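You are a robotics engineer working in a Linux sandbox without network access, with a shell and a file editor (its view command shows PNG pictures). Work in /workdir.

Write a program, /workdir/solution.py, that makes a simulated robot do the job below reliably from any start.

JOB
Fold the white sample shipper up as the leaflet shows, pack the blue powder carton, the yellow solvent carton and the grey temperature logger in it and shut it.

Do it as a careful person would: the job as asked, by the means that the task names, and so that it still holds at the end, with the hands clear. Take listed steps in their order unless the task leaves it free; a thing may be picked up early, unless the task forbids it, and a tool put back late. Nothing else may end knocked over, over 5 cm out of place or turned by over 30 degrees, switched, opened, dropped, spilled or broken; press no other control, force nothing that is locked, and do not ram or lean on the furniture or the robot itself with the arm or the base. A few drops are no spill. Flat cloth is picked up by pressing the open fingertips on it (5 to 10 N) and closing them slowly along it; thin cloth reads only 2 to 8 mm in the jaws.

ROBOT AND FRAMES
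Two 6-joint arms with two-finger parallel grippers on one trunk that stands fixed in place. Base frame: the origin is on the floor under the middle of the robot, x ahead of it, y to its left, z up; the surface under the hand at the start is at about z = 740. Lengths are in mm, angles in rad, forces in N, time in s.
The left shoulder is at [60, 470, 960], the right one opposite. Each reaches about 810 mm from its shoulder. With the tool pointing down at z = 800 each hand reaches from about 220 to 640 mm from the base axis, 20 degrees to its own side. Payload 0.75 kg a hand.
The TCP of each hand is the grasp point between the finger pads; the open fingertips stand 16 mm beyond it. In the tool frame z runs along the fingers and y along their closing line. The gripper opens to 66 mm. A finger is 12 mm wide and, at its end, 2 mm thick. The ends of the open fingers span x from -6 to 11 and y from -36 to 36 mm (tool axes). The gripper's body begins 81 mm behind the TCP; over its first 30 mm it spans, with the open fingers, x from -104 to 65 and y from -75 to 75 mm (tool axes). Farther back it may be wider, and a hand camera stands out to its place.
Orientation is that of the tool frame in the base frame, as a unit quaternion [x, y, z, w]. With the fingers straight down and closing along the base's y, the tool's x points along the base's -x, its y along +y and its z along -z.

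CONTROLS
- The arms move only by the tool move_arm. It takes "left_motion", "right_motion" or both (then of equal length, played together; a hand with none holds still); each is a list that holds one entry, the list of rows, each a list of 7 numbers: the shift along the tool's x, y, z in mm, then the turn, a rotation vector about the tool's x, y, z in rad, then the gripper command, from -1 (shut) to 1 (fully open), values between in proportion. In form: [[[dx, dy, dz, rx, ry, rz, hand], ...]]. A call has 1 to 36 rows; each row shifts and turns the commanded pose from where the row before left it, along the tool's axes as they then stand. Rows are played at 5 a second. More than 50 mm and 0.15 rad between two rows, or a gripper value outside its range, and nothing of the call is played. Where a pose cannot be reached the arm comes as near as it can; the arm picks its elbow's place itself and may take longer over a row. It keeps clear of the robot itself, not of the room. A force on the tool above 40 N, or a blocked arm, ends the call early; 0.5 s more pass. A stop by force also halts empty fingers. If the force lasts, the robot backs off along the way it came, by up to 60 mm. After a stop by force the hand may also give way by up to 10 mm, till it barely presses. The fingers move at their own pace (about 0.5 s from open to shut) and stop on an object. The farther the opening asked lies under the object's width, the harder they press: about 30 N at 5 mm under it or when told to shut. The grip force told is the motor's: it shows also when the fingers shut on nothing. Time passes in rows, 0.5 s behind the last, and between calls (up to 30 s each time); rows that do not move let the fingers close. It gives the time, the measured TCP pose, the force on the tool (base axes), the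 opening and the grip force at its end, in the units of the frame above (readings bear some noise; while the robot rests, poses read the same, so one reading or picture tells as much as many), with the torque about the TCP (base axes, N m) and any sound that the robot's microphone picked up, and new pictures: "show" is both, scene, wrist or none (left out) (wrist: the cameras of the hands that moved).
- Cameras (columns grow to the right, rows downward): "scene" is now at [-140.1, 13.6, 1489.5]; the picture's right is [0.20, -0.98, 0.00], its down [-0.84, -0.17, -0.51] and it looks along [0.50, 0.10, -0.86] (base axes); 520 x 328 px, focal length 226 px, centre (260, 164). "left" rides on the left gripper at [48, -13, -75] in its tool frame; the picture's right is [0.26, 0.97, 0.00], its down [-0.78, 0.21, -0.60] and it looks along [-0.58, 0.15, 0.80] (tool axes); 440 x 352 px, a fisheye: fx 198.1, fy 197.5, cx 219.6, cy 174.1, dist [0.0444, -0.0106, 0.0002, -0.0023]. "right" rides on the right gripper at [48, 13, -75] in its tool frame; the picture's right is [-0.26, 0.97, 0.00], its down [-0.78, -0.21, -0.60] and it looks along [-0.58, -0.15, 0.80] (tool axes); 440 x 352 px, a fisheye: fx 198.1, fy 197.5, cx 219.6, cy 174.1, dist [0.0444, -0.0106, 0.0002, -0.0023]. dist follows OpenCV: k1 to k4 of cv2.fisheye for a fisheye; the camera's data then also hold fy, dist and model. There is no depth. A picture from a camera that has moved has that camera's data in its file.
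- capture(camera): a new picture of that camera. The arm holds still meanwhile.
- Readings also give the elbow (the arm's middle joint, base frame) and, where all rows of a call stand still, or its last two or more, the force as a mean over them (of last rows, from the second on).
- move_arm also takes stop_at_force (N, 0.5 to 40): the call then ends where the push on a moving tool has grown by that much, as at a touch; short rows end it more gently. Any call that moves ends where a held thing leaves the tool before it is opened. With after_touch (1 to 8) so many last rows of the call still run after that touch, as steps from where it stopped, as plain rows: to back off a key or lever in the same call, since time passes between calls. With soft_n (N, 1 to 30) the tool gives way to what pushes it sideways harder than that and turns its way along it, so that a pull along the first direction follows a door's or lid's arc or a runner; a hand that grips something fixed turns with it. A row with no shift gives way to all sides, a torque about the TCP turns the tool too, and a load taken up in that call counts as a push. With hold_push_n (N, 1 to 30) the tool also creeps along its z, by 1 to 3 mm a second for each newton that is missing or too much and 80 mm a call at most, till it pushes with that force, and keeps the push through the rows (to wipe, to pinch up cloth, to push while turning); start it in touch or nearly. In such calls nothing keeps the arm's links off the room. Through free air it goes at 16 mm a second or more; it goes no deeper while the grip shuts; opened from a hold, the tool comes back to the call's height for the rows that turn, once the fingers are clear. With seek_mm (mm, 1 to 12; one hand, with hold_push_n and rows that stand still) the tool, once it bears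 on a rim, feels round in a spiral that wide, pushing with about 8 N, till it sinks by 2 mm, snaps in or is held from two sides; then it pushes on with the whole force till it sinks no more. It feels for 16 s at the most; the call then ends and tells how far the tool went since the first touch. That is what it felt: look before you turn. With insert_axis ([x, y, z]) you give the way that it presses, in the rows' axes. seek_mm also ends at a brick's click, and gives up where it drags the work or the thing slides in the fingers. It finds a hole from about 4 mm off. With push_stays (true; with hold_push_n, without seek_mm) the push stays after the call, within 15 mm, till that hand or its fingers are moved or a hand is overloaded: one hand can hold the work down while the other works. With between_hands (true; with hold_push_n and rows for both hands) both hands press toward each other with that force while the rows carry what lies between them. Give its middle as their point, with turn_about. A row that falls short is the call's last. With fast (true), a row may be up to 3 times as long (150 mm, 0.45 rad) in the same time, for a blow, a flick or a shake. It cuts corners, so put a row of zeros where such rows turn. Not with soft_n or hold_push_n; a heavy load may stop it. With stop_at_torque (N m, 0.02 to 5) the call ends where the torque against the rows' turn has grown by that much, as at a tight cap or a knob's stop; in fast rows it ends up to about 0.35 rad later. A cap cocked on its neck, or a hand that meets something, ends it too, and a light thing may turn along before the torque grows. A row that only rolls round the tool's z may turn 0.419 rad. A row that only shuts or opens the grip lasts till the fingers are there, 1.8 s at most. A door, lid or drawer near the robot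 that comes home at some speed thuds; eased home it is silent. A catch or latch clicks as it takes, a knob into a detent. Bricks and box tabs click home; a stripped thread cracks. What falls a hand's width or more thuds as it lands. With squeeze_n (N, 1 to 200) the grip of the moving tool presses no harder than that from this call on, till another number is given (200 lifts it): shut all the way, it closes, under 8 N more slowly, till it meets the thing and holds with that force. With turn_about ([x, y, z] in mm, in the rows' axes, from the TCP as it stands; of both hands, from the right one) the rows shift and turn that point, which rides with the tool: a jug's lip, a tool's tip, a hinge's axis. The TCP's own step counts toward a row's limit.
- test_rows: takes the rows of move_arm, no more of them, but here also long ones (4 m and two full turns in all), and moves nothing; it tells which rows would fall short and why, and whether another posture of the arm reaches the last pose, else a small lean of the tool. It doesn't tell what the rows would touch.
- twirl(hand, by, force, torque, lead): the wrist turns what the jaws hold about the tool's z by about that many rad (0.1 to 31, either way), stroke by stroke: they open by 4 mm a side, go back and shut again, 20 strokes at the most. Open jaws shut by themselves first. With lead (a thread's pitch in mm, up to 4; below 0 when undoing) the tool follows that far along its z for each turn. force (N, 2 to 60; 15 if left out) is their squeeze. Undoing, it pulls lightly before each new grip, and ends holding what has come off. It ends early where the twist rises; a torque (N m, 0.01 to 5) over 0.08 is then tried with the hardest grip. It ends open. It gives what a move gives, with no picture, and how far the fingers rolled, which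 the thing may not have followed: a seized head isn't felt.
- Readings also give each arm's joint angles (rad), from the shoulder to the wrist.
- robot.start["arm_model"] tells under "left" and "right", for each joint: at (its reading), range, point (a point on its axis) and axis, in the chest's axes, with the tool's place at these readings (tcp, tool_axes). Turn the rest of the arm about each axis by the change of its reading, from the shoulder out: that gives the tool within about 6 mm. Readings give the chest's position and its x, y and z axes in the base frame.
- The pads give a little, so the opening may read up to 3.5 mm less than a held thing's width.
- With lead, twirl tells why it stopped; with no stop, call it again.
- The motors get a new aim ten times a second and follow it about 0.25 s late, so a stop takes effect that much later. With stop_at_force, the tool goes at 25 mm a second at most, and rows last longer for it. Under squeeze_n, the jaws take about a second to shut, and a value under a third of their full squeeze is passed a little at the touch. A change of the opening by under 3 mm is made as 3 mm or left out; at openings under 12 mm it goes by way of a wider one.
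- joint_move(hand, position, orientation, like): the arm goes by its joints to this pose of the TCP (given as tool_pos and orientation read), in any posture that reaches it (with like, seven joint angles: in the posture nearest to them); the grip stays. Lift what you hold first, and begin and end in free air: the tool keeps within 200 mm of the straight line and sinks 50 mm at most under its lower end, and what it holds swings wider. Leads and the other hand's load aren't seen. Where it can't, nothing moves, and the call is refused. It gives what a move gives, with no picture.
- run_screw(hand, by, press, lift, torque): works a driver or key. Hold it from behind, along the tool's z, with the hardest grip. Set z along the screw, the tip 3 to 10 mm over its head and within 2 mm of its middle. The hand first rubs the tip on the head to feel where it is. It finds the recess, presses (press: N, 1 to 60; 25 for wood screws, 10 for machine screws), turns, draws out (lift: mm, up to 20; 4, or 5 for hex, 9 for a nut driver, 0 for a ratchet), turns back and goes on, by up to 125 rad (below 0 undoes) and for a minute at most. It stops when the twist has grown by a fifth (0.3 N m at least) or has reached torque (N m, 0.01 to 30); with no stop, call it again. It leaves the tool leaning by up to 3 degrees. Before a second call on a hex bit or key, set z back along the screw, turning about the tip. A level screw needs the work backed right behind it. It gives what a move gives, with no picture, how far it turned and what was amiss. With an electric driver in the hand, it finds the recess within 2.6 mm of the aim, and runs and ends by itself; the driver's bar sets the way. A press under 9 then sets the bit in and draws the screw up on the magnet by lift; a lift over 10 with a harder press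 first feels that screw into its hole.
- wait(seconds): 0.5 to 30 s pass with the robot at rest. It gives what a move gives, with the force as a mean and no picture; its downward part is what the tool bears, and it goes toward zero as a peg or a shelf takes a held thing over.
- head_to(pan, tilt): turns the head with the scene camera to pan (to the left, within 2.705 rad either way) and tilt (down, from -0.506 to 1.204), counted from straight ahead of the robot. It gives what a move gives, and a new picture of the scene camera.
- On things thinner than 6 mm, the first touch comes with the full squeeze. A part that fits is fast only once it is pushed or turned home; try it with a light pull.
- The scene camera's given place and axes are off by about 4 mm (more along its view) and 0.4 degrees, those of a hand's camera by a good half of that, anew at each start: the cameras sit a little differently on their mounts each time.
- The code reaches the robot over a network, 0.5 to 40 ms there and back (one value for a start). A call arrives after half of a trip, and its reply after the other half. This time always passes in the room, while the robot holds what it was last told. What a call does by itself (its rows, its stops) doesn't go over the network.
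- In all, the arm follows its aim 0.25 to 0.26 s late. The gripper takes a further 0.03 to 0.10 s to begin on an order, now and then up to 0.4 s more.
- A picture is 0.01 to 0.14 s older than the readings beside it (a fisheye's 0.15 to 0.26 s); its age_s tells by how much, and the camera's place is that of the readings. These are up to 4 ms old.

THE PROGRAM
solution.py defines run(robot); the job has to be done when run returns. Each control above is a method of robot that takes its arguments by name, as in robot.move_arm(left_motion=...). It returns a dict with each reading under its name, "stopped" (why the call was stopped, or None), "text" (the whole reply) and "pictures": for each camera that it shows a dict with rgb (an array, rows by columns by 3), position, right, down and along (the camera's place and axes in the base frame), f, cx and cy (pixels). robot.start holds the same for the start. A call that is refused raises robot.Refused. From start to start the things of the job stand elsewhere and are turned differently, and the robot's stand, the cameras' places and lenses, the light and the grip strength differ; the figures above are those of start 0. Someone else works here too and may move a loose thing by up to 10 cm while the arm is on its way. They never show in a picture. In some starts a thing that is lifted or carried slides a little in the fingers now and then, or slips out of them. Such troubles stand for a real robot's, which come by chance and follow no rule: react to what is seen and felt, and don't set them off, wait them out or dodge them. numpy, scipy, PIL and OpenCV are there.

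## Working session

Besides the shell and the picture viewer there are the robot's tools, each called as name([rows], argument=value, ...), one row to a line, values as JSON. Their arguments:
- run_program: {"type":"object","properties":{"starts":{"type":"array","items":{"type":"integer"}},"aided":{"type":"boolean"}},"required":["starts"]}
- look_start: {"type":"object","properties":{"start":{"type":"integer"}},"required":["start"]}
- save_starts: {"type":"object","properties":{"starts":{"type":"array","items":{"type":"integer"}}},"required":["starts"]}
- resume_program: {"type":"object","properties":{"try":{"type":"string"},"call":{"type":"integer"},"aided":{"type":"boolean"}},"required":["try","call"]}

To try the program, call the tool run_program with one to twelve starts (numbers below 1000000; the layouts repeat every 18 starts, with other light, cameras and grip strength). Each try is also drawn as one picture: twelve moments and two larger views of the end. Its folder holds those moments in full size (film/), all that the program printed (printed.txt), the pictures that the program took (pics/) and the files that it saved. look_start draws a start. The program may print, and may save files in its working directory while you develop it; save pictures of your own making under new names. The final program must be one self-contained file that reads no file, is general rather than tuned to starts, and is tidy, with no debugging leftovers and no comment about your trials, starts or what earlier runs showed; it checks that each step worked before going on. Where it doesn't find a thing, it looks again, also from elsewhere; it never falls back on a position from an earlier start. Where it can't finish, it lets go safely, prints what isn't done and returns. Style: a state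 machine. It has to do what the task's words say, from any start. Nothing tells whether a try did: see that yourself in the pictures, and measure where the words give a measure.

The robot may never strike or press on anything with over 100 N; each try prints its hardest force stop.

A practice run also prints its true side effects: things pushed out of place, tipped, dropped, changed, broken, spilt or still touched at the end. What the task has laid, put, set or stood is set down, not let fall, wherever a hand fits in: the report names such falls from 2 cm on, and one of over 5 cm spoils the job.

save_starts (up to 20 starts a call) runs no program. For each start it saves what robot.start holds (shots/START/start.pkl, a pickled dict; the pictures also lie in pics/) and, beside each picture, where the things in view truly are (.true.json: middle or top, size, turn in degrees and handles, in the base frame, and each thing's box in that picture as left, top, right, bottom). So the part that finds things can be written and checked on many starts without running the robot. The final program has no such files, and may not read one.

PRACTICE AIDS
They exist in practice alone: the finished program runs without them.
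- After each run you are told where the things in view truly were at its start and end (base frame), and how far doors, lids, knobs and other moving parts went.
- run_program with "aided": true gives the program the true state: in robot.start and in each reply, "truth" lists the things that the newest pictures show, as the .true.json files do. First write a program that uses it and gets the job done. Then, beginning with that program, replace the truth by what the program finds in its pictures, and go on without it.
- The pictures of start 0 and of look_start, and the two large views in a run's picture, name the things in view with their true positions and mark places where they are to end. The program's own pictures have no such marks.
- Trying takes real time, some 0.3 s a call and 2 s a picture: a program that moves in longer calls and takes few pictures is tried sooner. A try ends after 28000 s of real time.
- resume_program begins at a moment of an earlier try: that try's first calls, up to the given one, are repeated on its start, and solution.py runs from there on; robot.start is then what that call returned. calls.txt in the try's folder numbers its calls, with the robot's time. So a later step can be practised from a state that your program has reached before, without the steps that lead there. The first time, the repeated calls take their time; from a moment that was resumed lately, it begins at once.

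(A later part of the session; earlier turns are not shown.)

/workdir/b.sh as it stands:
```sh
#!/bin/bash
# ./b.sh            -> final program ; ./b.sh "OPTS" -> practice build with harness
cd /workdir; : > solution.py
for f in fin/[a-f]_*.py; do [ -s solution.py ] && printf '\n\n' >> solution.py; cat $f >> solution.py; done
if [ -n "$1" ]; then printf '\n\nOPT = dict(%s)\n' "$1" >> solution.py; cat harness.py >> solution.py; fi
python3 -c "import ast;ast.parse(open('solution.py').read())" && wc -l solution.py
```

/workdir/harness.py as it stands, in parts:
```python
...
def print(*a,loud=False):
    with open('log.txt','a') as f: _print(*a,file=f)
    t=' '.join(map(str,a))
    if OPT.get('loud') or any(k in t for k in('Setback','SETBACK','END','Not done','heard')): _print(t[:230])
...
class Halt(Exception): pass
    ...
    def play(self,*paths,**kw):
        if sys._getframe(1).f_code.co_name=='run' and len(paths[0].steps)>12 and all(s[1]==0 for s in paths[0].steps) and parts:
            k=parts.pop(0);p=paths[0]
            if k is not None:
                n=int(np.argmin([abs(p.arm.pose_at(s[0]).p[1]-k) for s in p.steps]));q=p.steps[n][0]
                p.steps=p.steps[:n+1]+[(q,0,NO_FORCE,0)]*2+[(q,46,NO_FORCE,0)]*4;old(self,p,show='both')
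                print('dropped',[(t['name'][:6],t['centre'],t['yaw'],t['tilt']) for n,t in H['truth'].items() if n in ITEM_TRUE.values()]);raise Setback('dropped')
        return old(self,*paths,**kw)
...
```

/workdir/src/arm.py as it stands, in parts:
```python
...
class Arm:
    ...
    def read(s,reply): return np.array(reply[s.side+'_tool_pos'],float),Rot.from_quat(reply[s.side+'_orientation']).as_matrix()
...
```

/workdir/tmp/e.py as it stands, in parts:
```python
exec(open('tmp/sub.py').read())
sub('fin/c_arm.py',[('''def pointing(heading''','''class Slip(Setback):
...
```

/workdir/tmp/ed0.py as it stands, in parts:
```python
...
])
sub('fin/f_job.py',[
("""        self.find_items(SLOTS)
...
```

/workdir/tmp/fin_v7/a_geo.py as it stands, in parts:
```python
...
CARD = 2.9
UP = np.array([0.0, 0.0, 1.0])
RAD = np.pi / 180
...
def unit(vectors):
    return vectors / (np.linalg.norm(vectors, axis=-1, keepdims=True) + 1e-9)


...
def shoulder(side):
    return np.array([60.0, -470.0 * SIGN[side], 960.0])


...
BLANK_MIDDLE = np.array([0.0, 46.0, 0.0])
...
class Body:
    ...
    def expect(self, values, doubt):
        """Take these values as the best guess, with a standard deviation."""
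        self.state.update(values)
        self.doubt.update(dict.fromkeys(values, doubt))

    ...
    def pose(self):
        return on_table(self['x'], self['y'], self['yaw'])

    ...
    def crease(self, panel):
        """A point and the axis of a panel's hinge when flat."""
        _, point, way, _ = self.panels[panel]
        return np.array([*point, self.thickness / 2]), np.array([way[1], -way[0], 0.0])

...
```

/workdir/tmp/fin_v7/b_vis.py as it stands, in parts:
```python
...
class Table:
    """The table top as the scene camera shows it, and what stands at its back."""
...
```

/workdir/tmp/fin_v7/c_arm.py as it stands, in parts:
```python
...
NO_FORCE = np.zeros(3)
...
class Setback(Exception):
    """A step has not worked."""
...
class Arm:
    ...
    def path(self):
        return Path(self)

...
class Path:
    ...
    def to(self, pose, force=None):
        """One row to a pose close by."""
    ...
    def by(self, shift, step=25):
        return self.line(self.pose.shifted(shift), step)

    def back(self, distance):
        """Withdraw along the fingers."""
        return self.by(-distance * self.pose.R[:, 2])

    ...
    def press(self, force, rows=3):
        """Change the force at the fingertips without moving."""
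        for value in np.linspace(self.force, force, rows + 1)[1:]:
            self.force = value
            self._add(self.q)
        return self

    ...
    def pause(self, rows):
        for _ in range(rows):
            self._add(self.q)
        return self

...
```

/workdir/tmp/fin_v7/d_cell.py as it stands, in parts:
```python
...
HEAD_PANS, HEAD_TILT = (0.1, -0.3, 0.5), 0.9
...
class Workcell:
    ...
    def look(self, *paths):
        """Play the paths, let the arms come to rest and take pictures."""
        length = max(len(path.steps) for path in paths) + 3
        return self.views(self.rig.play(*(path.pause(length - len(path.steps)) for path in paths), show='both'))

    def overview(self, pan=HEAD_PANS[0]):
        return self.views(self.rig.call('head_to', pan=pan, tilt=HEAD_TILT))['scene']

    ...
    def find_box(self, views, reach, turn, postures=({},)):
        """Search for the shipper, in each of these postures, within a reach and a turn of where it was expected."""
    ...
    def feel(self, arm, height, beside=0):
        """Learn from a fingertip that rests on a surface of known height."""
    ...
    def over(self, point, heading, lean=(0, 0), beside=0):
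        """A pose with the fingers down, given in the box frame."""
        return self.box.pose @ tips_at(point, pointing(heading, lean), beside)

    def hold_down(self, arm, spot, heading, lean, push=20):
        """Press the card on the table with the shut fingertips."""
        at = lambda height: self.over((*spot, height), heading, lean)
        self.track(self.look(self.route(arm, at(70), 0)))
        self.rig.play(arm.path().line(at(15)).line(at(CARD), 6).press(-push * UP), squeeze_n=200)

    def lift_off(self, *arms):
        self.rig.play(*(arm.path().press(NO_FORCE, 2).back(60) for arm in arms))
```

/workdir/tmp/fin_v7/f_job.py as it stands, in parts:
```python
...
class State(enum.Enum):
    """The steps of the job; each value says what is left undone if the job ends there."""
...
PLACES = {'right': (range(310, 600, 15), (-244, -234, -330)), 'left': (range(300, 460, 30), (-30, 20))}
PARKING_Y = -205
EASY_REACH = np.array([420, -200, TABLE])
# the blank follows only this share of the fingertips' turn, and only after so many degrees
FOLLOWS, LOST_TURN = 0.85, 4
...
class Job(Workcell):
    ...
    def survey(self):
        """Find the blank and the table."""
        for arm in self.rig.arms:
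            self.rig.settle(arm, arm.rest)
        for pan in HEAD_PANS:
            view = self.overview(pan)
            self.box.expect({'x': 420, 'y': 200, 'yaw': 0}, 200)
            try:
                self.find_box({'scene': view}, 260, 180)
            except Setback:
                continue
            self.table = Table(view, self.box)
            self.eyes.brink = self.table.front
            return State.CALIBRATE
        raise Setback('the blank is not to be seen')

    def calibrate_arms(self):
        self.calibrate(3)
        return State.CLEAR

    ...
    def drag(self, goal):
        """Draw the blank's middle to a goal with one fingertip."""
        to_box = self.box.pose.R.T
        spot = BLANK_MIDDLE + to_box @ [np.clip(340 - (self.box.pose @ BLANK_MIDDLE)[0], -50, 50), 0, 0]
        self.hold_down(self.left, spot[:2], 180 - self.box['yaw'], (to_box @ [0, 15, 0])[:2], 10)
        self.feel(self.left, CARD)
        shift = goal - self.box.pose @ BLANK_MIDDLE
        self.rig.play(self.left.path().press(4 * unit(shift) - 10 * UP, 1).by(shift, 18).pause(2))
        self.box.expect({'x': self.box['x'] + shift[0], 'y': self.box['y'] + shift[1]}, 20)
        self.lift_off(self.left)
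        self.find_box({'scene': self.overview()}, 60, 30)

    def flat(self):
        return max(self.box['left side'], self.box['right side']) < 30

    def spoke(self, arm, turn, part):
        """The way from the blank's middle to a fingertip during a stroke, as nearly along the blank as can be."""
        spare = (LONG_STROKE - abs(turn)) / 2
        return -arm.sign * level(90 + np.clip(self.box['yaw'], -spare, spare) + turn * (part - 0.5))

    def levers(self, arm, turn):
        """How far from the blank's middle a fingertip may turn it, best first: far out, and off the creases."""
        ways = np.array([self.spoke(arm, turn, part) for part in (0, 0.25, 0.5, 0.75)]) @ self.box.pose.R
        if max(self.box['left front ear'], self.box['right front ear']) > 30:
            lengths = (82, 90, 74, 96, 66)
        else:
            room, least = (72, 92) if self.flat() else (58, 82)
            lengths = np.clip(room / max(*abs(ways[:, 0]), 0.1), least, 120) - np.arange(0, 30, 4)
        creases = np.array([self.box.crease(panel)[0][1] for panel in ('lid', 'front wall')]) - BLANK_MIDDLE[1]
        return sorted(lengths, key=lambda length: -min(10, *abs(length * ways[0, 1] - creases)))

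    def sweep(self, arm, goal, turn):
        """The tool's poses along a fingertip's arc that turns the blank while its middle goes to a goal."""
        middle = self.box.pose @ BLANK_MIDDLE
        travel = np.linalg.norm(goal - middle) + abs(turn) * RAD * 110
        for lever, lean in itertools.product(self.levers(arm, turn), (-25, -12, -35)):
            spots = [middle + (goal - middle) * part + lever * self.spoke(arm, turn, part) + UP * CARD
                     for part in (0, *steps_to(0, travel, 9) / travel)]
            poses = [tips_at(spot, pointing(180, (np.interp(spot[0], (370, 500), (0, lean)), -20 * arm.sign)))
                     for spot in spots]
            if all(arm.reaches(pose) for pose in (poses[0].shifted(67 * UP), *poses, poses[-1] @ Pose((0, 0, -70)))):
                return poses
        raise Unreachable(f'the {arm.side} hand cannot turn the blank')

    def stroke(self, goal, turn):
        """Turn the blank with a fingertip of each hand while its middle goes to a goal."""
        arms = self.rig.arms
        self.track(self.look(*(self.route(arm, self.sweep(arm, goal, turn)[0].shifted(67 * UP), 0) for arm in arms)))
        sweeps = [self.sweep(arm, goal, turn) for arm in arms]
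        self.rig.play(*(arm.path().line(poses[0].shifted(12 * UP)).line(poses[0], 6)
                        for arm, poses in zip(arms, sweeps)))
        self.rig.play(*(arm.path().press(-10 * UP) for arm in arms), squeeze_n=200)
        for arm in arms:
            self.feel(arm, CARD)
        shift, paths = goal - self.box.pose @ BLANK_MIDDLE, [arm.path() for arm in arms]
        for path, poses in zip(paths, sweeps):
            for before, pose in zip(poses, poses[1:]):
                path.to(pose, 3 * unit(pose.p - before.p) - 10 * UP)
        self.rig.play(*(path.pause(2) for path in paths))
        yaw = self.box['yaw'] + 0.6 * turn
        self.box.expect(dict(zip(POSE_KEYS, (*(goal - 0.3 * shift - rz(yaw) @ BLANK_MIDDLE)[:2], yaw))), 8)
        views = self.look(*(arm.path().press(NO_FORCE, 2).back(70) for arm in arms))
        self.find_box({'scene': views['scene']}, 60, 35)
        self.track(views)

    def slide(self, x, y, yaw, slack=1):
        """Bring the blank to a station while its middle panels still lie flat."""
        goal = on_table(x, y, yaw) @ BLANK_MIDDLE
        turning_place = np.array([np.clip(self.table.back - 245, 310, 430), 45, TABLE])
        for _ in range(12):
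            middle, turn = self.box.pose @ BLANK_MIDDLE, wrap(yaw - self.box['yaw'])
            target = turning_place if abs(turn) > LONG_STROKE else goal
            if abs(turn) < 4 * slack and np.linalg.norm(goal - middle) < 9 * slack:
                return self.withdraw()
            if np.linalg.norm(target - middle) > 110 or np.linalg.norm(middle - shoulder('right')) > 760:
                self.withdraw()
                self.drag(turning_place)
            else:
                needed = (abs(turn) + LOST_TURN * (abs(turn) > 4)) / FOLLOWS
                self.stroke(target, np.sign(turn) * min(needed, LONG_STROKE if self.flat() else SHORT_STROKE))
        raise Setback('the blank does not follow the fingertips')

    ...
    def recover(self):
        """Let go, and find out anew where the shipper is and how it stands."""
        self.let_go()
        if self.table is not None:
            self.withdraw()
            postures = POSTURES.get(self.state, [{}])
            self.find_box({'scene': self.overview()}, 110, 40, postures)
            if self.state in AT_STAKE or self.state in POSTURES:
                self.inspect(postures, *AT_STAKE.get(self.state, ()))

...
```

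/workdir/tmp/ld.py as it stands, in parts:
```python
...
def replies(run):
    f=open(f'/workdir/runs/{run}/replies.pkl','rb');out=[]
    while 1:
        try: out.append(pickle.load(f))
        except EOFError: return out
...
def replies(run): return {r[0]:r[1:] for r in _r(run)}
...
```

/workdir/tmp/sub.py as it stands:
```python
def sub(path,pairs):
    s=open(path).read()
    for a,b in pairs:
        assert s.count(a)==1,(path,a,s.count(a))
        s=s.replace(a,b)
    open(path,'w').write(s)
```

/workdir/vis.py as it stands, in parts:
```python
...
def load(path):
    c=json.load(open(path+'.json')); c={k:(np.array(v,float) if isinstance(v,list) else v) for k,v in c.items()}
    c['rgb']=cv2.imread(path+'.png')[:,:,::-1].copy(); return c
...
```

```bash
cd /workdir && cat > tmp/ed.py <<'E'
exec(open('tmp/sub.py').read())
s=open('fin/f_job.py').read()
a=s.index("    def levers(self, arm, turn):"); b=s.index("        creases = np.array([self.box.crease(panel)[0][1]")
s=s[:a]+'''    def levers(self, arm, turn):
        """How far from the blank's middle a fingertip may turn it, best first: far out, and off the creases.

        Toward the front it stays well short of the tabs' slots, in which the shut fingers would wedge.
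        """
        ways = np.array([self.spoke(arm, turn, part) for part in (0, 0.25, 0.5, 0.75)]) @ self.box.pose.R
        room, least = (72, 92) if self.flat() else (58, 82)
        longest = np.clip(room / max(*abs(ways[:, 0]), 0.1), least, 146)
        lengths = (76 if ways[:, 1].min() < -0.5 else longest) - np.arange(0, 30, 4)
'''+s[b:]
open('fin/f_job.py','w').write(s)
sub('fin/f_job.py',[
('''        creases = np.array([self.box.crease(panel)[0][1] for panel in ('lid', 'front wall')]) - BLANK_MIDDLE[1]
        return sorted(lengths, key=lambda length: -min(10, *abs(length * ways[0, 1] - creases)))''',
'''        crease = self.box.crease('lid')[0][1] - BLANK_MIDDLE[1]
        return sorted(lengths, key=lambda length: -min(10, abs(length * ways[0, 1] - crease)))'''),
('abs(turn) * RAD * 110','abs(turn) * RAD * 120'),
('''        views = self.look(*(arm.path().press(NO_FORCE, 2).back(70) for arm in arms))
''','''        front, back = sorted((arm.path() for arm in arms), key=lambda path: path.pose.p @ self.box.pose.R[:, 1])
        views = self.look(*(path.press(NO_FORCE, 2).back(70) for path in (front, back.press(-10 * UP, 6))))
'''),
('''np.clip(340 - (self.box.pose @ BLANK_MIDDLE)[0], -50, 50), 0, 0]''','''np.clip(340 - (self.box.pose @ BLANK_MIDDLE)[0], -50, 50), 30, 0]'''),
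('''(to_box @ [0, 15, 0])[:2], 10)''','''(to_box @ [0, 15, 0])[:2], 12)'''),
('''press(4 * unit(shift) - 10 * UP, 1)''','''press(4 * unit(shift) - 12 * UP, 1)'''),
])
E
python3 tmp/ed.py; sed -n '/    def look/,/    def track/p' fin/d_cell.py; (for i in 4 5; do timeout 500 python3 tmp/t_slide.py $((i*100)) $((i*100+100)) > tmp/sl$i.txt 2>&1 & done; wait); cat tmp/sl[45].txt; python3 mc.py 6; awk 'length>120' fin/*.py
```

```text
    def look(self, *paths):
        """Play the paths, let the arms come to rest and take pictures."""
        length = max(len(path.steps) for path in paths) + 3
        return self.views(self.rig.play(*(path.pause(length - len(path.steps)) for path in paths), show='both'))

    def overview(self, pan=HEAD_PANS[0]):
        return self.views(self.rig.call('head_to', pan=pan, tilt=HEAD_TILT))['scene']

    def vantage_views(self):
        """Views of the table from one place after another."""
        for pan in HEAD_PANS:
            yield self.overview(pan)
        for arm, x in itertools.product(self.rig.arms[::-1], (300, 450)):
            place = Pose((x, -270 * arm.sign, 960), pointing(110 * -arm.sign))
            view = self.look(self.route(arm, place))[arm.side]
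            self.withdraw()
            yield view

    def best_fit(self, views, guesses):
        """Fit the shipper to the views from the likeliest guesses at some of its hinges, and keep the best fit.

        The first guess stands unless another is clearly better. Gives the numbers of edge points
        that speak for the result and against it.
        """
        views, trials = list(views.values()), []
        agreement = lambda box, guess=None: np.sum([Outline(view, box, guess).agreement(view) for view in views], 0)
        others = guesses[1:]
        if len(others) > 3:
            others = sorted(others, key=lambda guess: agreement(self.box, guess) @ [-1, 1])[:3]
        for guess in [guesses[0], *others]:
            box = self.box.copy()
            box.loosen(('x', 'y'), 4)
            box.loosen(['yaw'], 2)
            box.loosen(box.hinges, 0.5)
            box.expect(guess, 6)
            matched, against = self.eyes.fit(box, views), agreement(box)[1]
            trials.append((matched - 2 * against - 14 * bool(trials), matched, against, box))
        _, matched, against, self.box = max(trials, key=lambda trial: trial[0])
        return matched, against

    def track(self, views, guesses=({},)):
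467 585 [315, 135, 108] [315, 135, 108] the left hand cannot turn the blank ['slide', 'stroke', '<genexpr>', 'sweep']
done
done
front_wall.seat.draw_down {'rfing': 7}
lid.fold {'lbox': 9}
shut.tuck_in {'lbox': -11}
shut.lift_off {'lbox': -10}
failures 0
```

```bash
cd /workdir && cat > tmp/ed.py <<'E'
exec(open('tmp/sub.py').read())
sub('fin/f_job.py',[
('''            if np.linalg.norm(target - middle) > 110 or np.linalg.norm(middle - shoulder('right')) > 760:
''','''            within_reach = middle[0] > 285 and np.linalg.norm(middle - shoulder('right')) < 760
            if np.linalg.norm(target - middle) > 110 or not within_reach:
''')])
E
python3 tmp/ed.py; (for i in 4 6; do timeout 550 python3 tmp/t_slide.py $((i*100)) $((i*100+200)) > tmp/sl$i.txt 2>&1 & done; wait); cat tmp/sl[46].txt; ./b.sh "stop='FRONT_WALL', setbacks=4"
```

```text
done
done
2332 solution.py
```

run_program(starts=[1005,195,202,705], aided=true)

```text
start 1005: the program ran to its end; ended at 469 s after 147 calls; force stops 1, the hardest at 40 N; side effects: none; picture: runs/084_start1005/film.png
truly, at the start (base frame, mm): white sample shipper middle [254.0, 307.0, 741.0], turned 24.0 degrees; blue powder carton middle [462.0, -83.0, 755.0], turned 167.0 degrees; white sample shipper inside top [253.0, 308.0, 743.0], turned 24.0 degrees; yellow solvent carton middle [442.0, 12.0, 755.0], turned -86.0 degrees; grey temperature logger middle [286.0, -24.0, 749.0], turned -121.0 degrees; white sample shipper right side middle [353.0, 352.0, 741.0], turned to 0.0 degrees (shut 90.0, open 0.0); white sample shipper right front ear middle [387.0, 276.0, 741.0], turned to -0.0 degrees (shut 90.0, open 0.0); white sample shipper right back ear middle [319.0, 425.0, 741.0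], turned to 0.0 degrees (shut 90.0, open 0.0); white sample shipper front wall middle [288.0, 233.0, 741.0], turned to -0.0 degrees (shut 90.0, open 0.0); white sample shipper back wall middle [221.0, 380.0, 741.0], turned to -0.0 degrees (shut 90.0, open 0.0); white sample shipper wall top middle [298.0, 211.0, 741.0], turned to -0.0 degrees (shut 90.0, open 0.0); white sample shipper inner wall middle [308.0, 189.0, 741.0], turned to -0.0 degrees (shut 90.0, open 0.0); white sample shipper right lid wing middle [277.0, 492.0, 741.0], turned to 0.0 degrees (shut 90.0, open 0.0); white sample shipper lid middle [189.0, 449.0, 741.0], turned to -0.0 degrees (shut 90.0, open 0.0); white sample shipper left side middle [156.0, 262.0, 741.0], turned to 0.0 degrees (shut 90.0, open 0.0); white sample shipper left front ear middle [190.0, 187.0, 741.0], turned to -0.0 degrees (shut 90.0, open 0.0)
truly, at the end (base frame, mm): white sample shipper middle [377.0, 28.0, 742.0], turned -1.0 degrees; blue powder carton middle [306.0, -252.0, 755.0], turned 180.0 degrees; white sample shipper inside top [377.0, 30.0, 743.0], turned -1.0 degrees; yellow solvent carton middle [488.0, -255.0, 755.0], turned -1.0 degrees; grey temperature logger middle [396.0, -253.0, 749.0], turned 179.0 degrees; white sample shipper lid flap middle [382.0, 256.0, 742.0], turned to 0.4 degrees (shut 90.0, open 0.0); white sample shipper left lid wing middle [283.0, 190.0, 742.0], turned to 0.6 degrees (shut 90.0, open 0.0); white sample shipper lid middle [381.0, 185.0, 742.0], turned to -0.0 degrees (shut 90.0, open 0.0); white sample shipper right lid wing middle [478.0, 185.0, 742.0], turned to 0.7 degrees (shut 90.0, open 0.0); white sample shipper left back ear middle [314.0, 87.0, 765.0],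 turned to 87.2 degrees (shut 90.0, open 0.0); shipper leaflet middle [692.0, 375.0, 873.0], turned -84.0 degrees; white sample shipper back wall middle [379.0, 109.0, 742.0], turned to 0.1 degrees (shut 90.0, open 0.0); white sample shipper inner wall middle [373.0, -102.0, 742.0], turned to 0.5 degrees (shut 90.0, open 0.0)
truly, parts that move: white sample shipper right side turns from 90 (shut) to 0 (open) degrees: 0 at the start, 0 to 146.3 on the way, 83.9 at the end; white sample shipper right front ear turns from 90 (shut) to 0 (open) degrees: -0 at the start, -27.9 to 150.6 on the way, 86.6 at the end; white sample shipper right back ear turns from 90 (shut) to 0 (open) degrees: 0 at the start, -27.9 to 152.3 on the way, 87.4 at the end; white sample shipper front wall turns from 90 (shut) to 0 (open) degrees: -0 at the start, -0.9 to 1.2 on the way, -0.1 at the end; white sample shipper back wall turns from 90 (shut) to 0 (open) degrees: -0 at the start, -3.9 to 0.4 on the way, 0.1 at the end; white sample shipper wall top turns from 90 (shut) to 0 (open) degrees: -0 at the start, -0.5 to -0 on the way, -0.5 at the end; white sample shipper inner wall turns from 90 (shut) to 0 (open) degrees: -0 at the start, -0 to 0.8 on the way, 0.5 at the end; white sample shipper right lid wing turns from 90 (shut) to 0 (open) degrees: 0 at the start, 0 to 0.7 on the way, 0.7 at the end
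40 SETBACK [('place', 1863), ('slide', 1856), ('stroke', 1833), ('play', 1023)]
Setback while bringing the blank between the hands: a move ended early: stopped in row 5 (left hand): the force on the tool passed its limit at 40 N (the readings are from after the stop); the commanded pose is now the measured on
END t=470 real=347 at 377 28 -1 err 0 9 1 RBE87(-1) RS84(-0) RFE87(+0) LS84(-1) LFE87(-0) LBE87(+1)

start 195: the program ran to its end; ended at 212 s after 100 calls; force stops 0; side effects: none; picture: runs/084_start195/film.png
truly, at the start (base frame, mm): white sample shipper middle [254.0, 307.0, 741.0], turned 24.0 degrees; blue powder carton middle [462.0, -83.0, 755.0], turned 167.0 degrees; white sample shipper inside top [253.0, 309.0, 743.0], turned 24.0 degrees; yellow solvent carton middle [442.0, 12.0, 755.0], turned -86.0 degrees; grey temperature logger middle [286.0, -24.0, 749.0], turned -121.0 degrees; white sample shipper right side middle [353.0, 352.0, 741.0], turned to 0.0 degrees (shut 90.0, open 0.0); white sample shipper right back ear middle [319.0, 425.0, 741.0], turned to 0.0 degrees (shut 90.0, open 0.0); white sample shipper right front ear middle [387.0, 276.0, 741.0], turned to -0.0 degrees (shut 90.0, open 0.0); white sample shipper back wall middle [221.0, 381.0, 741.0], turned to -0.0 degrees (shut 90.0, open 0.0); white sample shipper front wall middle [288.0, 233.0, 741.0], turned to -0.0 degrees (shut 90.0, open 0.0); white sample shipper wall top middle [298.0, 211.0, 741.0], turned to -0.0 degrees (shut 90.0, open 0.0); white sample shipper right lid wing middle [277.0, 492.0, 741.0], turned to 0.0 degrees (shut 90.0, open 0.0); white sample shipper inner wall middle [308.0, 189.0, 741.0], turned to -0.0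 degrees (shut 90.0, open 0.0); white sample shipper lid middle [189.0, 449.0, 741.0], turned to -0.0 degrees (shut 90.0, open 0.0); white sample shipper left side middle [156.0, 262.0, 741.0], turned to 0.0 degrees (shut 90.0, open 0.0); white sample shipper left front ear middle [190.0, 187.0, 741.0], turned to -0.0 degrees (shut 90.0, open 0.0)
truly, at the end (base frame, mm): white sample shipper middle [334.0, 128.0, 742.0], turned 8.0 degrees; blue powder carton middle [302.0, -252.0, 755.0], turned 180.0 degrees; white sample shipper inside top [334.0, 129.0, 743.0], turned 8.0 degrees; yellow solvent carton middle [455.0, -254.0, 755.0], turned 1.0 degrees; grey temperature logger middle [378.0, -251.0, 749.0], turned -179.0 degrees; white sample shipper lid flap middle [302.0, 353.0, 741.0], turned to 0.0 degrees (shut 90.0, open 0.0); white sample shipper lid middle [312.0, 283.0, 742.0], turned to 0.1 degrees (shut 90.0, open 0.0); white sample shipper right lid wing middle [409.0, 299.0, 742.0], turned to 0.0 degrees (shut 90.0, open 0.0); white sample shipper left lid wing middle [215.0, 272.0, 742.0], turned to 0.0 degrees (shut 90.0, open 0.0); white sample shipper back wall middle [323.0, 208.0, 742.0], turned to -0.1 degrees (shut 90.0, open 0.0); white sample shipper right back ear middle [430.0, 222.0, 742.0], turned to 0.0 degrees (shut 90.0, open 0.0); white sample shipper left back ear middle [216.0, 192.0, 742.0], turned to 0.2 degrees (shut 90.0, open 0.0); white sample shipper right side middle [441.0, 143.0, 742.0], turned to 0.1 degrees (shut 90.0, open 0.0); white sample shipper left side middle [227.0, 113.0, 742.0], turned to 0.1 degrees (shut 90.0, open 0.0); shipper leaflet middle [692.0, 375.0, 873.0], turned -84.0 degrees
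truly, parts that move: white sample shipper right side turns from 90 (shut) to 0 (open) degrees: 0 at the start, 0 to 0.1 on the way, 0.1 at the end; white sample shipper right back ear turns from 90 (shut) to 0 (open) degrees: 0 at the start, 0 to 0 on the way, 0 at the end; white sample shipper right front ear turns from 90 (shut) to 0 (open) degrees: -0 at the start, -0 to 0.2 on the way, 0.2 at the end; white sample shipper back wall turns from 90 (shut) to 0 (open) degrees: -0 at the start, -0.1 to -0 on the way, -0.1 at the end; white sample shipper front wall turns from 90 (shut) to 0 (open) degrees: -0 at the start, -0 to 0.1 on the way, 0.1 at the end; white sample shipper wall top turns from 90 (shut) to 0 (open) degrees: -0 at the start, -0 to 0.1 on the way, 0.1 at the end; white sample shipper right lid wing turns from 90 (shut) to 0 (open) degrees: 0 at the start, 0 to 0 on the way, 0 at the end; white sample shipper inner wall turns from 90 (shut) to 0 (open) degrees: -0 at the start, -0 to -0 on the way, 0 at the end
36 SETBACK [('place', 1863), ('slide', 1853), ('drag', 1784), ('find_box', 1113)]
Setback while bringing the blank between the hands: the shipper is not to be seen.
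Setback while bringing the blank between the hands: the shipper is not to be seen.
Setback while bringing the blank between the hands: the shipper is not to be seen.
Setback while bringing the blank between the hands: the shipper is not to be seen.
Setback while bringing the blank between the hands: the shipper is not to be seen.
Setback while bringing the blank between the hands: the shipper is not to be seen.
Setback while bringing the blank between the hands: the shipper is not to be seen.
Setback while bringing the blank between the hands: the shipper is not to be seen.
Setback while bringing the blank between the hands: the shipper is not to be seen.
Setback while bringing the blank between the hands: the shipper is not to be seen.
Setback while bringing the blank between the hands: the shipper is not to be seen.
Setback while bringing the blank between the hands: the shipper is not to be seen.
Not done: bringing the blank between the hands and all that follows.
END t=212 real=129 at 334 128 8 err 24 -125 17

start 202: the program ran to its end; ended at 548 s after 172 calls; force stops 0; side effects: none; picture: runs/084_start202/film.png
truly, at the start (base frame, mm): white sample shipper middle [317.0, 333.0, 741.0], turned -79.0 degrees; blue powder carton middle [449.0, 137.0, 755.0], turned -51.0 degrees; white sample shipper inside top [318.0, 333.0, 743.0], turned -79.0 degrees; yellow solvent carton middle [315.0, 126.0, 755.0], turned -42.0 degrees; grey temperature logger middle [314.0, -95.0, 749.0], turned 121.0 degrees; white sample shipper left back ear middle [375.0, 454.0, 741.0], turned to 0.0 degrees (shut 90.0, open 0.0); white sample shipper left side middle [296.0, 439.0, 741.0], turned to 0.0 degrees (shut 90.0, open 0.0); white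 sample shipper left lid wing middle [454.0, 459.0, 741.0], turned to 0.0 degrees (shut 90.0, open 0.0); white sample shipper back wall middle [396.0, 348.0, 741.0], turned to -0.0 degrees (shut 90.0, open 0.0); white sample shipper left front ear middle [215.0, 423.0, 741.0], turned to -0.0 degrees (shut 90.0, open 0.0); white sample shipper right front ear middle [256.0, 211.0, 741.0], turned to -0.0 degrees (shut 90.0, open 0.0); white sample shipper lid middle [470.0, 362.0, 741.0], turned to -0.0 degrees (shut 90.0, open 0.0); white sample shipper right side middle [337.0, 227.0, 741.0], turned to 0.0 degrees (shut 90.0, open 0.0); white sample shipper front wall middle [237.0, 318.0, 741.0], turned to -0.0 degrees (shut 90.0, open 0.0); white sample shipper wall top middle [213.0, 313.0, 741.0], turned to -0.0 degrees (shut 90.0, open 0.0); white sample shipper lid flap middle [540.0, 376.0, 741.0], turned to 0.0 degrees (shut 90.0, open 0.0)
truly, at the end (base frame, mm): white sample shipper middle [371.0, 37.0, 742.0], turned 1.0 degrees; blue powder carton middle [403.0, -239.0, 755.0], turned -180.0 degrees; white sample shipper inside top [371.0, 39.0, 743.0], turned 1.0 degrees; yellow solvent carton middle [496.0, -237.0, 755.0], turned -179.0 degrees; grey temperature logger middle [313.0, -239.0, 749.0], turned -179.0 degrees; white sample shipper lid flap middle [368.0, 265.0, 742.0], turned to 0.3 degrees (shut 90.0, open 0.0); white sample shipper left lid wing middle [272.0, 195.0, 742.0], turned to 0.4 degrees (shut 90.0, open 0.0); white sample shipper lid middle [369.0, 194.0, 742.0], turned to -0.0 degrees (shut 90.0, open 0.0); white sample shipper right lid wing middle [467.0, 198.0, 742.0], turned to 0.5 degrees (shut 90.0, open 0.0); white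 sample shipper left back ear middle [307.0, 94.0, 765.0], turned to 87.4 degrees (shut 90.0, open 0.0); white sample shipper back wall middle [370.0, 118.0, 742.0], turned to 0.1 degrees (shut 90.0, open 0.0); white sample shipper inner wall middle [373.0, -93.0, 742.0], turned to 0.4 degrees (shut 90.0, open 0.0)
truly, parts that move: white sample shipper left back ear turns from 90 (shut) to 0 (open) degrees: 0 at the start, -42.6 to 150.7 on the way, 87.4 at the end; white sample shipper left side turns from 90 (shut) to 0 (open) degrees: 0 at the start, 0 to 150 on the way, 85.9 at the end; white sample shipper left lid wing turns from 90 (shut) to 0 (open) degrees: 0 at the start, 0 to 0.4 on the way, 0.4 at the end; white sample shipper back wall turns from 90 (shut) to 0 (open) degrees: -0 at the start, -2.6 to 1.1 on the way, 0.1 at the end; white sample shipper left front ear turns from 90 (shut) to 0 (open) degrees: -0 at the start, -42.6 to 150.2 on the way, 87.7 at the end; white sample shipper right front ear turns from 90 (shut) to 0 (open) degrees: -0 at the start, -32.2 to 151.4 on the way, 87.2 at the end; white sample shipper lid turns from 90 (shut) to 0 (open) degrees: -0 at the start, -0.1 to 1.8 on the way, -0 at the end; white sample shipper right side turns from 90 (shut) to 0 (open) degrees: 0 at the start, 0 to 147.6 on the way, 84.4 at the end
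20 SETBACK [('clear', 1767), ('approach', 1588)]
Setback while moving the items out of the way: the yellow carton is not where it was.
END t=548 real=409 at 371 37 1 err 3 -2 -1 LS86(-1) LFE88(-0) LBE87(+1) RFE87(-0) RS84(-1) RBE87(-1)

start 705: the program ran to its end; ended at 537 s after 174 calls; force stops 0; side effects: none; picture: runs/084_start705/film.png
truly, at the start (base frame, mm): white sample shipper middle [472.0, 174.0, 741.0], turned 70.0 degrees; blue powder carton middle [359.0, -209.0, 755.0], turned 82.0 degrees; white sample shipper inside top [470.0, 175.0, 743.0], turned 70.0 degrees; yellow solvent carton middle [327.0, -8.0, 755.0], turned -170.0 degrees; grey temperature logger middle [524.0, -60.0, 749.0], turned -137.0 degrees; white sample shipper right back ear middle [433.0, 303.0, 741.0], turned to 0.0 degrees (shut 90.0, open 0.0); white sample shipper right side middle [508.0, 276.0, 741.0], turned to 0.0 degrees (shut 90.0, open 0.0); white sample shipper back wall middle [396.0, 201.0, 741.0], turned to -0.0 degrees (shut 90.0, open 0.0); white sample shipper right lid wing middle [355.0, 320.0, 741.0], turned to 0.0 degrees (shut 90.0, open 0.0); white sample shipper lid middle [325.0, 227.0, 741.0], turned to -0.0 degrees (shut 90.0, open 0.0); white sample shipper right front ear middle [586.0, 248.0, 741.0], turned to -0.0 degrees (shut 90.0, open 0.0); white sample shipper front wall middle [548.0, 147.0, 741.0], turned to -0.0 degrees (shut 90.0, open 0.0); white sample shipper lid flap middle [258.0, 251.0, 741.0], turned to 0.0 degrees (shut 90.0, open 0.0); white sample shipper left back ear middle [360.0, 100.0, 741.0], turned to 0.0 degrees (shut 90.0, open 0.0); white sample shipper wall top middle [572.0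, 139.0, 741.0], turned to -0.0 degrees (shut 90.0, open 0.0); white sample shipper left side middle [436.0, 72.0, 741.0], turned to 0.0 degrees (shut 90.0, open 0.0)
truly, at the end (base frame, mm): white sample shipper middle [380.0, 36.0, 742.0], turned 0.0 degrees; blue powder carton middle [315.0, -241.0, 755.0], turned -179.0 degrees; white sample shipper inside top [380.0, 37.0, 743.0], turned 0.0 degrees; yellow solvent carton middle [495.0, -239.0, 755.0], turned -179.0 degrees; grey temperature logger middle [404.0, -241.0, 749.0], turned -179.0 degrees; white sample shipper lid flap middle [378.0, 263.0, 742.0], turned to 0.6 degrees (shut 90.0, open 0.0); white sample shipper left lid wing middle [281.0, 194.0, 742.0], turned to 1.0 degrees (shut 90.0, open 0.0); white sample shipper lid middle [379.0, 192.0, 742.0], turned to -0.0 degrees (shut 90.0, open 0.0); white sample shipper right lid wing middle [476.0, 195.0, 742.0], turned to 1.1 degrees (shut 90.0, open 0.0); white sample shipper left back ear middle [316.0, 92.0, 765.0], turned to 86.9 degrees (shut 90.0, open 0.0); white sample shipper back wall middle [379.0, 116.0, 742.0], turned to 0.0 degrees (shut 90.0, open 0.0); white sample shipper inner wall middle [381.0, -95.0, 742.0], turned to 0.2 degrees (shut 90.0, open 0.0)
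truly, parts that move: white sample shipper right back ear turns from 90 (shut) to 0 (open) degrees: 0 at the start, -29.9 to 151.7 on the way, 87.9 at the end; white sample shipper right side turns from 90 (shut) to 0 (open) degrees: 0 at the start, 0 to 147.1 on the way, 84.1 at the end; white sample shipper back wall turns from 90 (shut) to 0 (open) degrees: -0 at the start, -2.2 to 0.8 on the way, 0 at the end; white sample shipper right lid wing turns from 90 (shut) to 0 (open) degrees: 0 at the start, 0 to 1.2 on the way, 1.1 at the end; white sample shipper lid turns from 90 (shut) to 0 (open) degrees: -0 at the start, -0.3 to 1.6 on the way, -0 at the end; white sample shipper right front ear turns from 90 (shut) to 0 (open) degrees: -0 at the start, -30 to 149.7 on the way, 86.2 at the end; white sample shipper front wall turns from 90 (shut) to 0 (open) degrees: -0 at the start, -2.4 to 0.7 on the way, -0 at the end; white sample shipper lid flap turns from 90 (shut) to 0 (open) degrees: 0 at the start, 0 to 0.6 on the way, 0.6 at the end
14 SETBACK [('clear', 1767), ('approach', 1588)]
Setback while moving the items out of the way: the blue carton is not where it was.
END t=537 real=401 at 380 36 0 err -3 -0 -0 RBE88(-0) RS84(+1) LS86(-1) LBE87(+1) LFE86(-0) RFE86(+0)
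```

```bash
cd /workdir && sed -n '/    def track/,/    def find_items/p' fin/d_cell.py; cat > tmp/rq.py <<'E'
import pickle,sys,numpy as np
f=open('runs/'+sys.argv[1]+'/replies.pkl','rb');s=sys.argv[4]
while 1:
    try: n,name,w,kw,r,t=pickle.load(f)
    except EOFError: break
    if int(sys.argv[2])<=n<=int(sys.argv[3]):
        b=[(x['centre'][:2],x['yaw']) for x in t or [] if x['name']=='white sample shipper']
        print(n,w[-22:],r.get(s+'_tool_pos'),r.get(s+'_contact_force'),np.degrees(np.delete(r[s+'_joint angles'],2)).round(),len(kw.get(s+'_motion',[[]])[0]),b)
E
python3 tmp/rq.py 084_start195 32 36 left; grep "drag" runs/084_start195/log.txt | cut -c1-100; python3 tmp/rq.py 084_start1005 32 40 left; grep "drag\|stroke" runs/084_start1005/log.txt | head -8| cut -c1-100; python3 tmp/slots.py d '084_*'; python3 tmp/slots.py s '084_*'; echo; python3 tmp/strokes.py '084_*'
```

```text
    def track(self, views, guesses=({},)):
        """Follow the shipper in new views, which have to bear it out."""
        before = self.box
        matched, against = self.best_fit(views, guesses)
        if matched < 25 or against > 6 + matched / 12:
            self.box = before
            raise Setback('the shipper is not as it was expected')

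    def find_box(self, views, reach, turn, postures=({},)):
        """Search for the shipper, in each of these postures, within a reach and a turn of where it was expected."""
        guesses = []
        for posture in postures:
            box = self.box.copy()
            box.state.update(posture)
            found = search(views['scene'], box, box['yaw'] + np.arange(-turn, turn + 1, 5), grid(reach, 6))
            if found and found[0][0] >= 10:
                guesses.append({**posture, **dict(zip(POSE_KEYS, found[0][1:]))})
        if not guesses:
            raise Setback('the shipper is not to be seen')
        self.best_fit(views, guesses)

    def inspect(self, postures, *groups):
        """Look at the shipper with every camera, and choose afresh from the postures and each group of guesses.

        The hands keep clear of the first posture, which is to be the tallest.
        """
        views = {}
        self.box.expect(postures[0], 6)
        for arm in self.rig.arms:
            for pose in self.viewpoints(arm, 1):
                views[arm.side] = self.look(self.route(arm, pose, OPEN))[arm.side]
                self.withdraw()
        views['scene'] = self.overview()
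        self.find_box(views, 90, 25, postures)
        for guesses in groups:
            self.best_fit(views, [{hinge: self.box[hinge] for hinge in guesses[0]}, *guesses])
        self.track(views)
        return views

    def find_items(self, names):
32 slide.drag.hold_down [290.2, 383.7, 826.4] [1.7, 1.1, 5.6] [ 10.  -2. 146.  23.  34. -16.] 9 [([254.0, 307.0], 24.0)]
33 slide.drag.hold_down [286.1, 385.3, 757.3] [2.5, -0.7, 4.9] [ 10.  14. 148.  43.  19. -38.] 9 [([254.0, 307.0], 24.0)]
34 place.slide.drag [393.0, 65.9, 760.2] [-8.5, 10.3, 9.0] [47. 42. 87. 14. 39. 30.] 22 [([334.0, 128.0], 8.0)]
35 slide.drag.lift_off [394.6, 81.4, 820.1] [9.5, -9.5, -4.6] [46. 34. 89. 13. 45. 31.] 5 [([334.0, 128.0], 8.0)]
36 slide.drag.overview [394.1, 81.9, 820.1] [10.0, -9.2, -5.7] [46. 34. 90. 13. 45. 31.] 0 [([334.0, 128.0], 8.0)]
32 drag.hold_down 205-0 at 254 307 24 err -9 4 1 
33 drag.feel left miss 1.8
36 SETBACK [('place', 1863), ('slide', 1853), ('drag', 1784), ('find_box', 1113)]
32 slide.drag.hold_down [290.4, 380.7, 823.7] [1.1, 1.2, 6.2] [ 11.  -1. 145.  24.  34. -16.] 9 [([254.0, 307.0], 24.0)]
33 slide.drag.hold_down [287.5, 383.5, 756.3] [0.5, -1.7, 9.5] [ 10.  14. 147.  42.  19. -37.] 9 [([254.0, 307.0], 25.0)]
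34 place.slide.drag [417.2, 67.3, 759.8] [-8.5, 11.2, 11.7] [45. 45. 82. 14. 41. 28.] 22 [([360.0, 41.0], 4.0)]
35 slide.drag.lift_off [418.9, 80.7, 816.9] [9.4, -8.4, -4.3] [44. 37. 84. 13. 47. 29.] 5 [([360.0, 40.0], 4.0)]
36 slide.drag.overview [418.6, 81.1, 817.0] [8.8, -9.6, -5.7] [44. 37. 84. 13. 47. 29.] 0 [([360.0, 40.0], 4.0)]
37 place.slide.stroke [287.3, 212.7, 824.3] [7.1, -4.9, -6.1] [ 41.   9. 133.  31.  27.   8.] 19 [([360.0, 40.0], 4.0)]
38 place.slide.stroke [286.8, 218.0, 758.1] [-2.0, 3.4, 6.9] [ 40.  21. 134.  52.  17. -16.] 5 [([361.0, 41.0], 4.0)]
39 place.slide.stroke [287.0, 217.5, 757.7] [0.9, 2.3, 15.3] [ 40.  21. 134.  53.  17. -17.] 3 [([361.0, 41.0], 4.0)]
40 place.slide.stroke [307.4, 215.2, 759.3] [4.9, -0.9, 0.1] [ 38.  22. 131.  47.  19. -14.] 25 [([359.0, 33.0], -3.0)]
32 drag.hold_down 183-0 at 254 307 24 err -7 2 1 
33 drag.feel left miss 1.5
36 drag.find_box 188-0 at 360 40 4 err -3 4 0 
37 slide.stroke 372-0 at 360 40 4 err -2 6 0 
39 stroke.feel left miss -0.4
39 stroke.feel right miss -0.5
40 SETBACK [('place', 1863), ('slide', 1856), ('stroke', 1833), ('play', 1023)]
47 slide.stroke 368-0 at 359 34 -3 err -2 6 1 
084/1005 L342 slip35 gap69 z756>760 fz10>12
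084/195 L337 slip131 gap0 z757>760 fz5>9
084/202 L287 slip8 gap66 z758>757 fz17>14
084/705 L142 slip17 gap153 z761>762 fz13>12
084/1005 16 22 23 27 18 31 | 084/202 43 29 29 26 28 30 36 | 084/705 48 38 33 29 23 24 22 26 32 | 
084_start1005 0.89 0.74 0.75 | strokes 5 grip 0 bites/turns (2, 1)
084_start195 | strokes 0 grip 0 bites/turns (0, 0)
084_start202 0.67 0.45 0.32 0.56 | strokes 7 grip 0 bites/turns (2, 2)
084_start705 0.80 0.42 0.70 0.77 0.51 0.43 0.58 | strokes 9 grip 0 bites/turns (3, 2)
```

```bash
cd /workdir && cat > tmp/ed.py <<'E'
exec(open('tmp/sub.py').read())
s=open('fin/f_job.py').read()
a=s.index("        self.hold_down(self.left, spot[:2], 180 - self.box['yaw']"); b=s.index("    def flat(self):")
s=s[:a]+'''        heading, lean = 180 - self.box['yaw'], (to_box @ [0, 15, 0])[:2]
        self.hold_down(self.left, spot[:2], heading, lean, 22)
        self.feel(self.left, CARD)
        start, shift = self.over((*spot[:2], CARD), heading, lean), goal - self.box.pose @ BLANK_MIDDLE
        path = self.left.path().to(start, -12 * UP).press(4 * unit(shift) - 12 * UP, 1)
        self.rig.play(path.by(shift, 18).pause(2))
        self.box.expect(dict(zip('xy', self.box.pose.p + 0.85 * shift)), 20)
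        self.lift_off(self.left)
        self.find_box({'scene': self.overview()}, 90, 35)

'''+s[b:]
a=s.index("        for pan in HEAD_PANS:\n            view = self.overview(pan)\n            self.box.expect({'x': 420"); b=s.index("    def calibrate_arms(self):")
s=s[:a]+'''        self.box.expect({'x': 420, 'y': 200, 'yaw': 0}, 200)
        self.table = Table(self.locate([ANYWHERE]), self.box)
        self.eyes.brink = self.table.front
        return State.CALIBRATE

'''+s[b:]
open('fin/f_job.py','w').write(s)
sub('fin/f_job.py',[
('''            self.find_box({'scene': self.overview()}, 110, 40, postures)
''','''            unfolded = self.state in (State.CALIBRATE, State.CLEAR, State.PLACE)
            self.locate([ANYWHERE] if unfolded else [NEARBY, ANYWHERE], postures)
'''),
('''PARKING_Y = -205
''','''PARKING_Y = -205
'''),
('''# the blank follows only this share''','''# how far off, and how far turned, the shipper is searched for
NEARBY, ANYWHERE = (110, 40), (260, 180)
# the blank follows only this share'''),
])
sub('fin/d_cell.py',[
('''    def inspect(self, postures, *groups):''','''    def locate(self, spans, postures=({},)):
        """Search for the shipper ever more widely, and with the head turned other ways; give the view that shows it."""
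        for pan in HEAD_PANS:
            view = self.overview(pan)
            for reach, turn in spans:
                with contextlib.suppress(Setback):
                    self.find_box({'scene': view}, reach, turn, postures)
                    return view
        raise Setback('the shipper is not to be seen')

    def inspect(self, postures, *groups):''')])
E
python3 tmp/ed.py; awk 'length>120' fin/*.py; sed -n '/    def survey/,/    def calibrate_arms/p;/    def drag/,/    def flat/p' fin/f_job.py; sed -n '/^def search/,/^def /p' fin/b_vis.py | head -50; grep -n "^HEAD_PANS" fin/*.py; grep -n "find_box\|survey" harness.py; (for i in 4 6; do timeout 550 python3 tmp/t_slide.py $((i*100)) $((i*100+60)) > tmp/sl$i.txt 2>&1 & done; wait); cat tmp/sl[46].txt
```

```text
    def survey(self):
        """Find the blank and the table."""
        for arm in self.rig.arms:
            self.rig.settle(arm, arm.rest)
        self.box.expect({'x': 420, 'y': 200, 'yaw': 0}, 200)
        self.table = Table(self.locate([ANYWHERE]), self.box)
        self.eyes.brink = self.table.front
        return State.CALIBRATE

    def calibrate_arms(self):
    def drag(self, goal):
        """Draw the blank's middle to a goal with one fingertip."""
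        to_box = self.box.pose.R.T
        spot = BLANK_MIDDLE + to_box @ [np.clip(340 - (self.box.pose @ BLANK_MIDDLE)[0], -50, 50), 30, 0]
        heading, lean = 180 - self.box['yaw'], (to_box @ [0, 15, 0])[:2]
        self.hold_down(self.left, spot[:2], heading, lean, 22)
        self.feel(self.left, CARD)
        start, shift = self.over((*spot[:2], CARD), heading, lean), goal - self.box.pose @ BLANK_MIDDLE
        path = self.left.path().to(start, -12 * UP).press(4 * unit(shift) - 12 * UP, 1)
        self.rig.play(path.by(shift, 18).pause(2))
        self.box.expect(dict(zip('xy', self.box.pose.p + 0.85 * shift)), 20)
        self.lift_off(self.left)
        self.find_box({'scene': self.overview()}, 90, 35)

    def flat(self):
def search(view, body, yaws, shifts):
    """Score the body's silhouette for these yaws and shifts on the table; best (score, x, y, yaw) first."""
    card, table = (cv2.GaussianBlur(view.from_above(mask), (0, 0), 0.8) for mask in (view.card, view.table))
    results = []
    for yaw in yaws:
        outline = Outline(view, body, {'yaw': yaw})
        chosen = np.flatnonzero(outline.free)[::2]
        if len(chosen) < 5:
            continue
        spots = view.shadow(outline.points[chosen])
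        ahead = np.stack([((view.project(spots + step) - outline.pixels[chosen]) * outline.across[chosen]).sum(1)
                          for step in np.eye(3)], 1) * [1, 1, 0]
        inner, outer = (map_pixels(spots + way * 8 * unit(ahead)) + shifts[:, None, ::-1] / MAP_STEP for way in (-1, 1))
        scores = (sample(card, inner) * sample(table, outer) - 0.7 * sample(table, inner)).sum(1)
        results.append((scores.max(), *(shifts[scores.argmax()] + [body['x'], body['y']]), yaw))
    return sorted(results, reverse=True)


def align(view, body):
fin/d_cell.py:3:HEAD_PANS, HEAD_TILT = (0.1, -0.3, 0.5), 0.9
102:for _n in 'survey calibrate_arms clear place sides front_ears back_ears front_wall lock lid tucks pack shut check'.split(): _state(_n)
done
done
```

```bash
cd /workdir && cp -r fin tmp/fin_v8 && ./b.sh "stop='SIDES', setbacks=4"
```

```text
2340 solution.py
```

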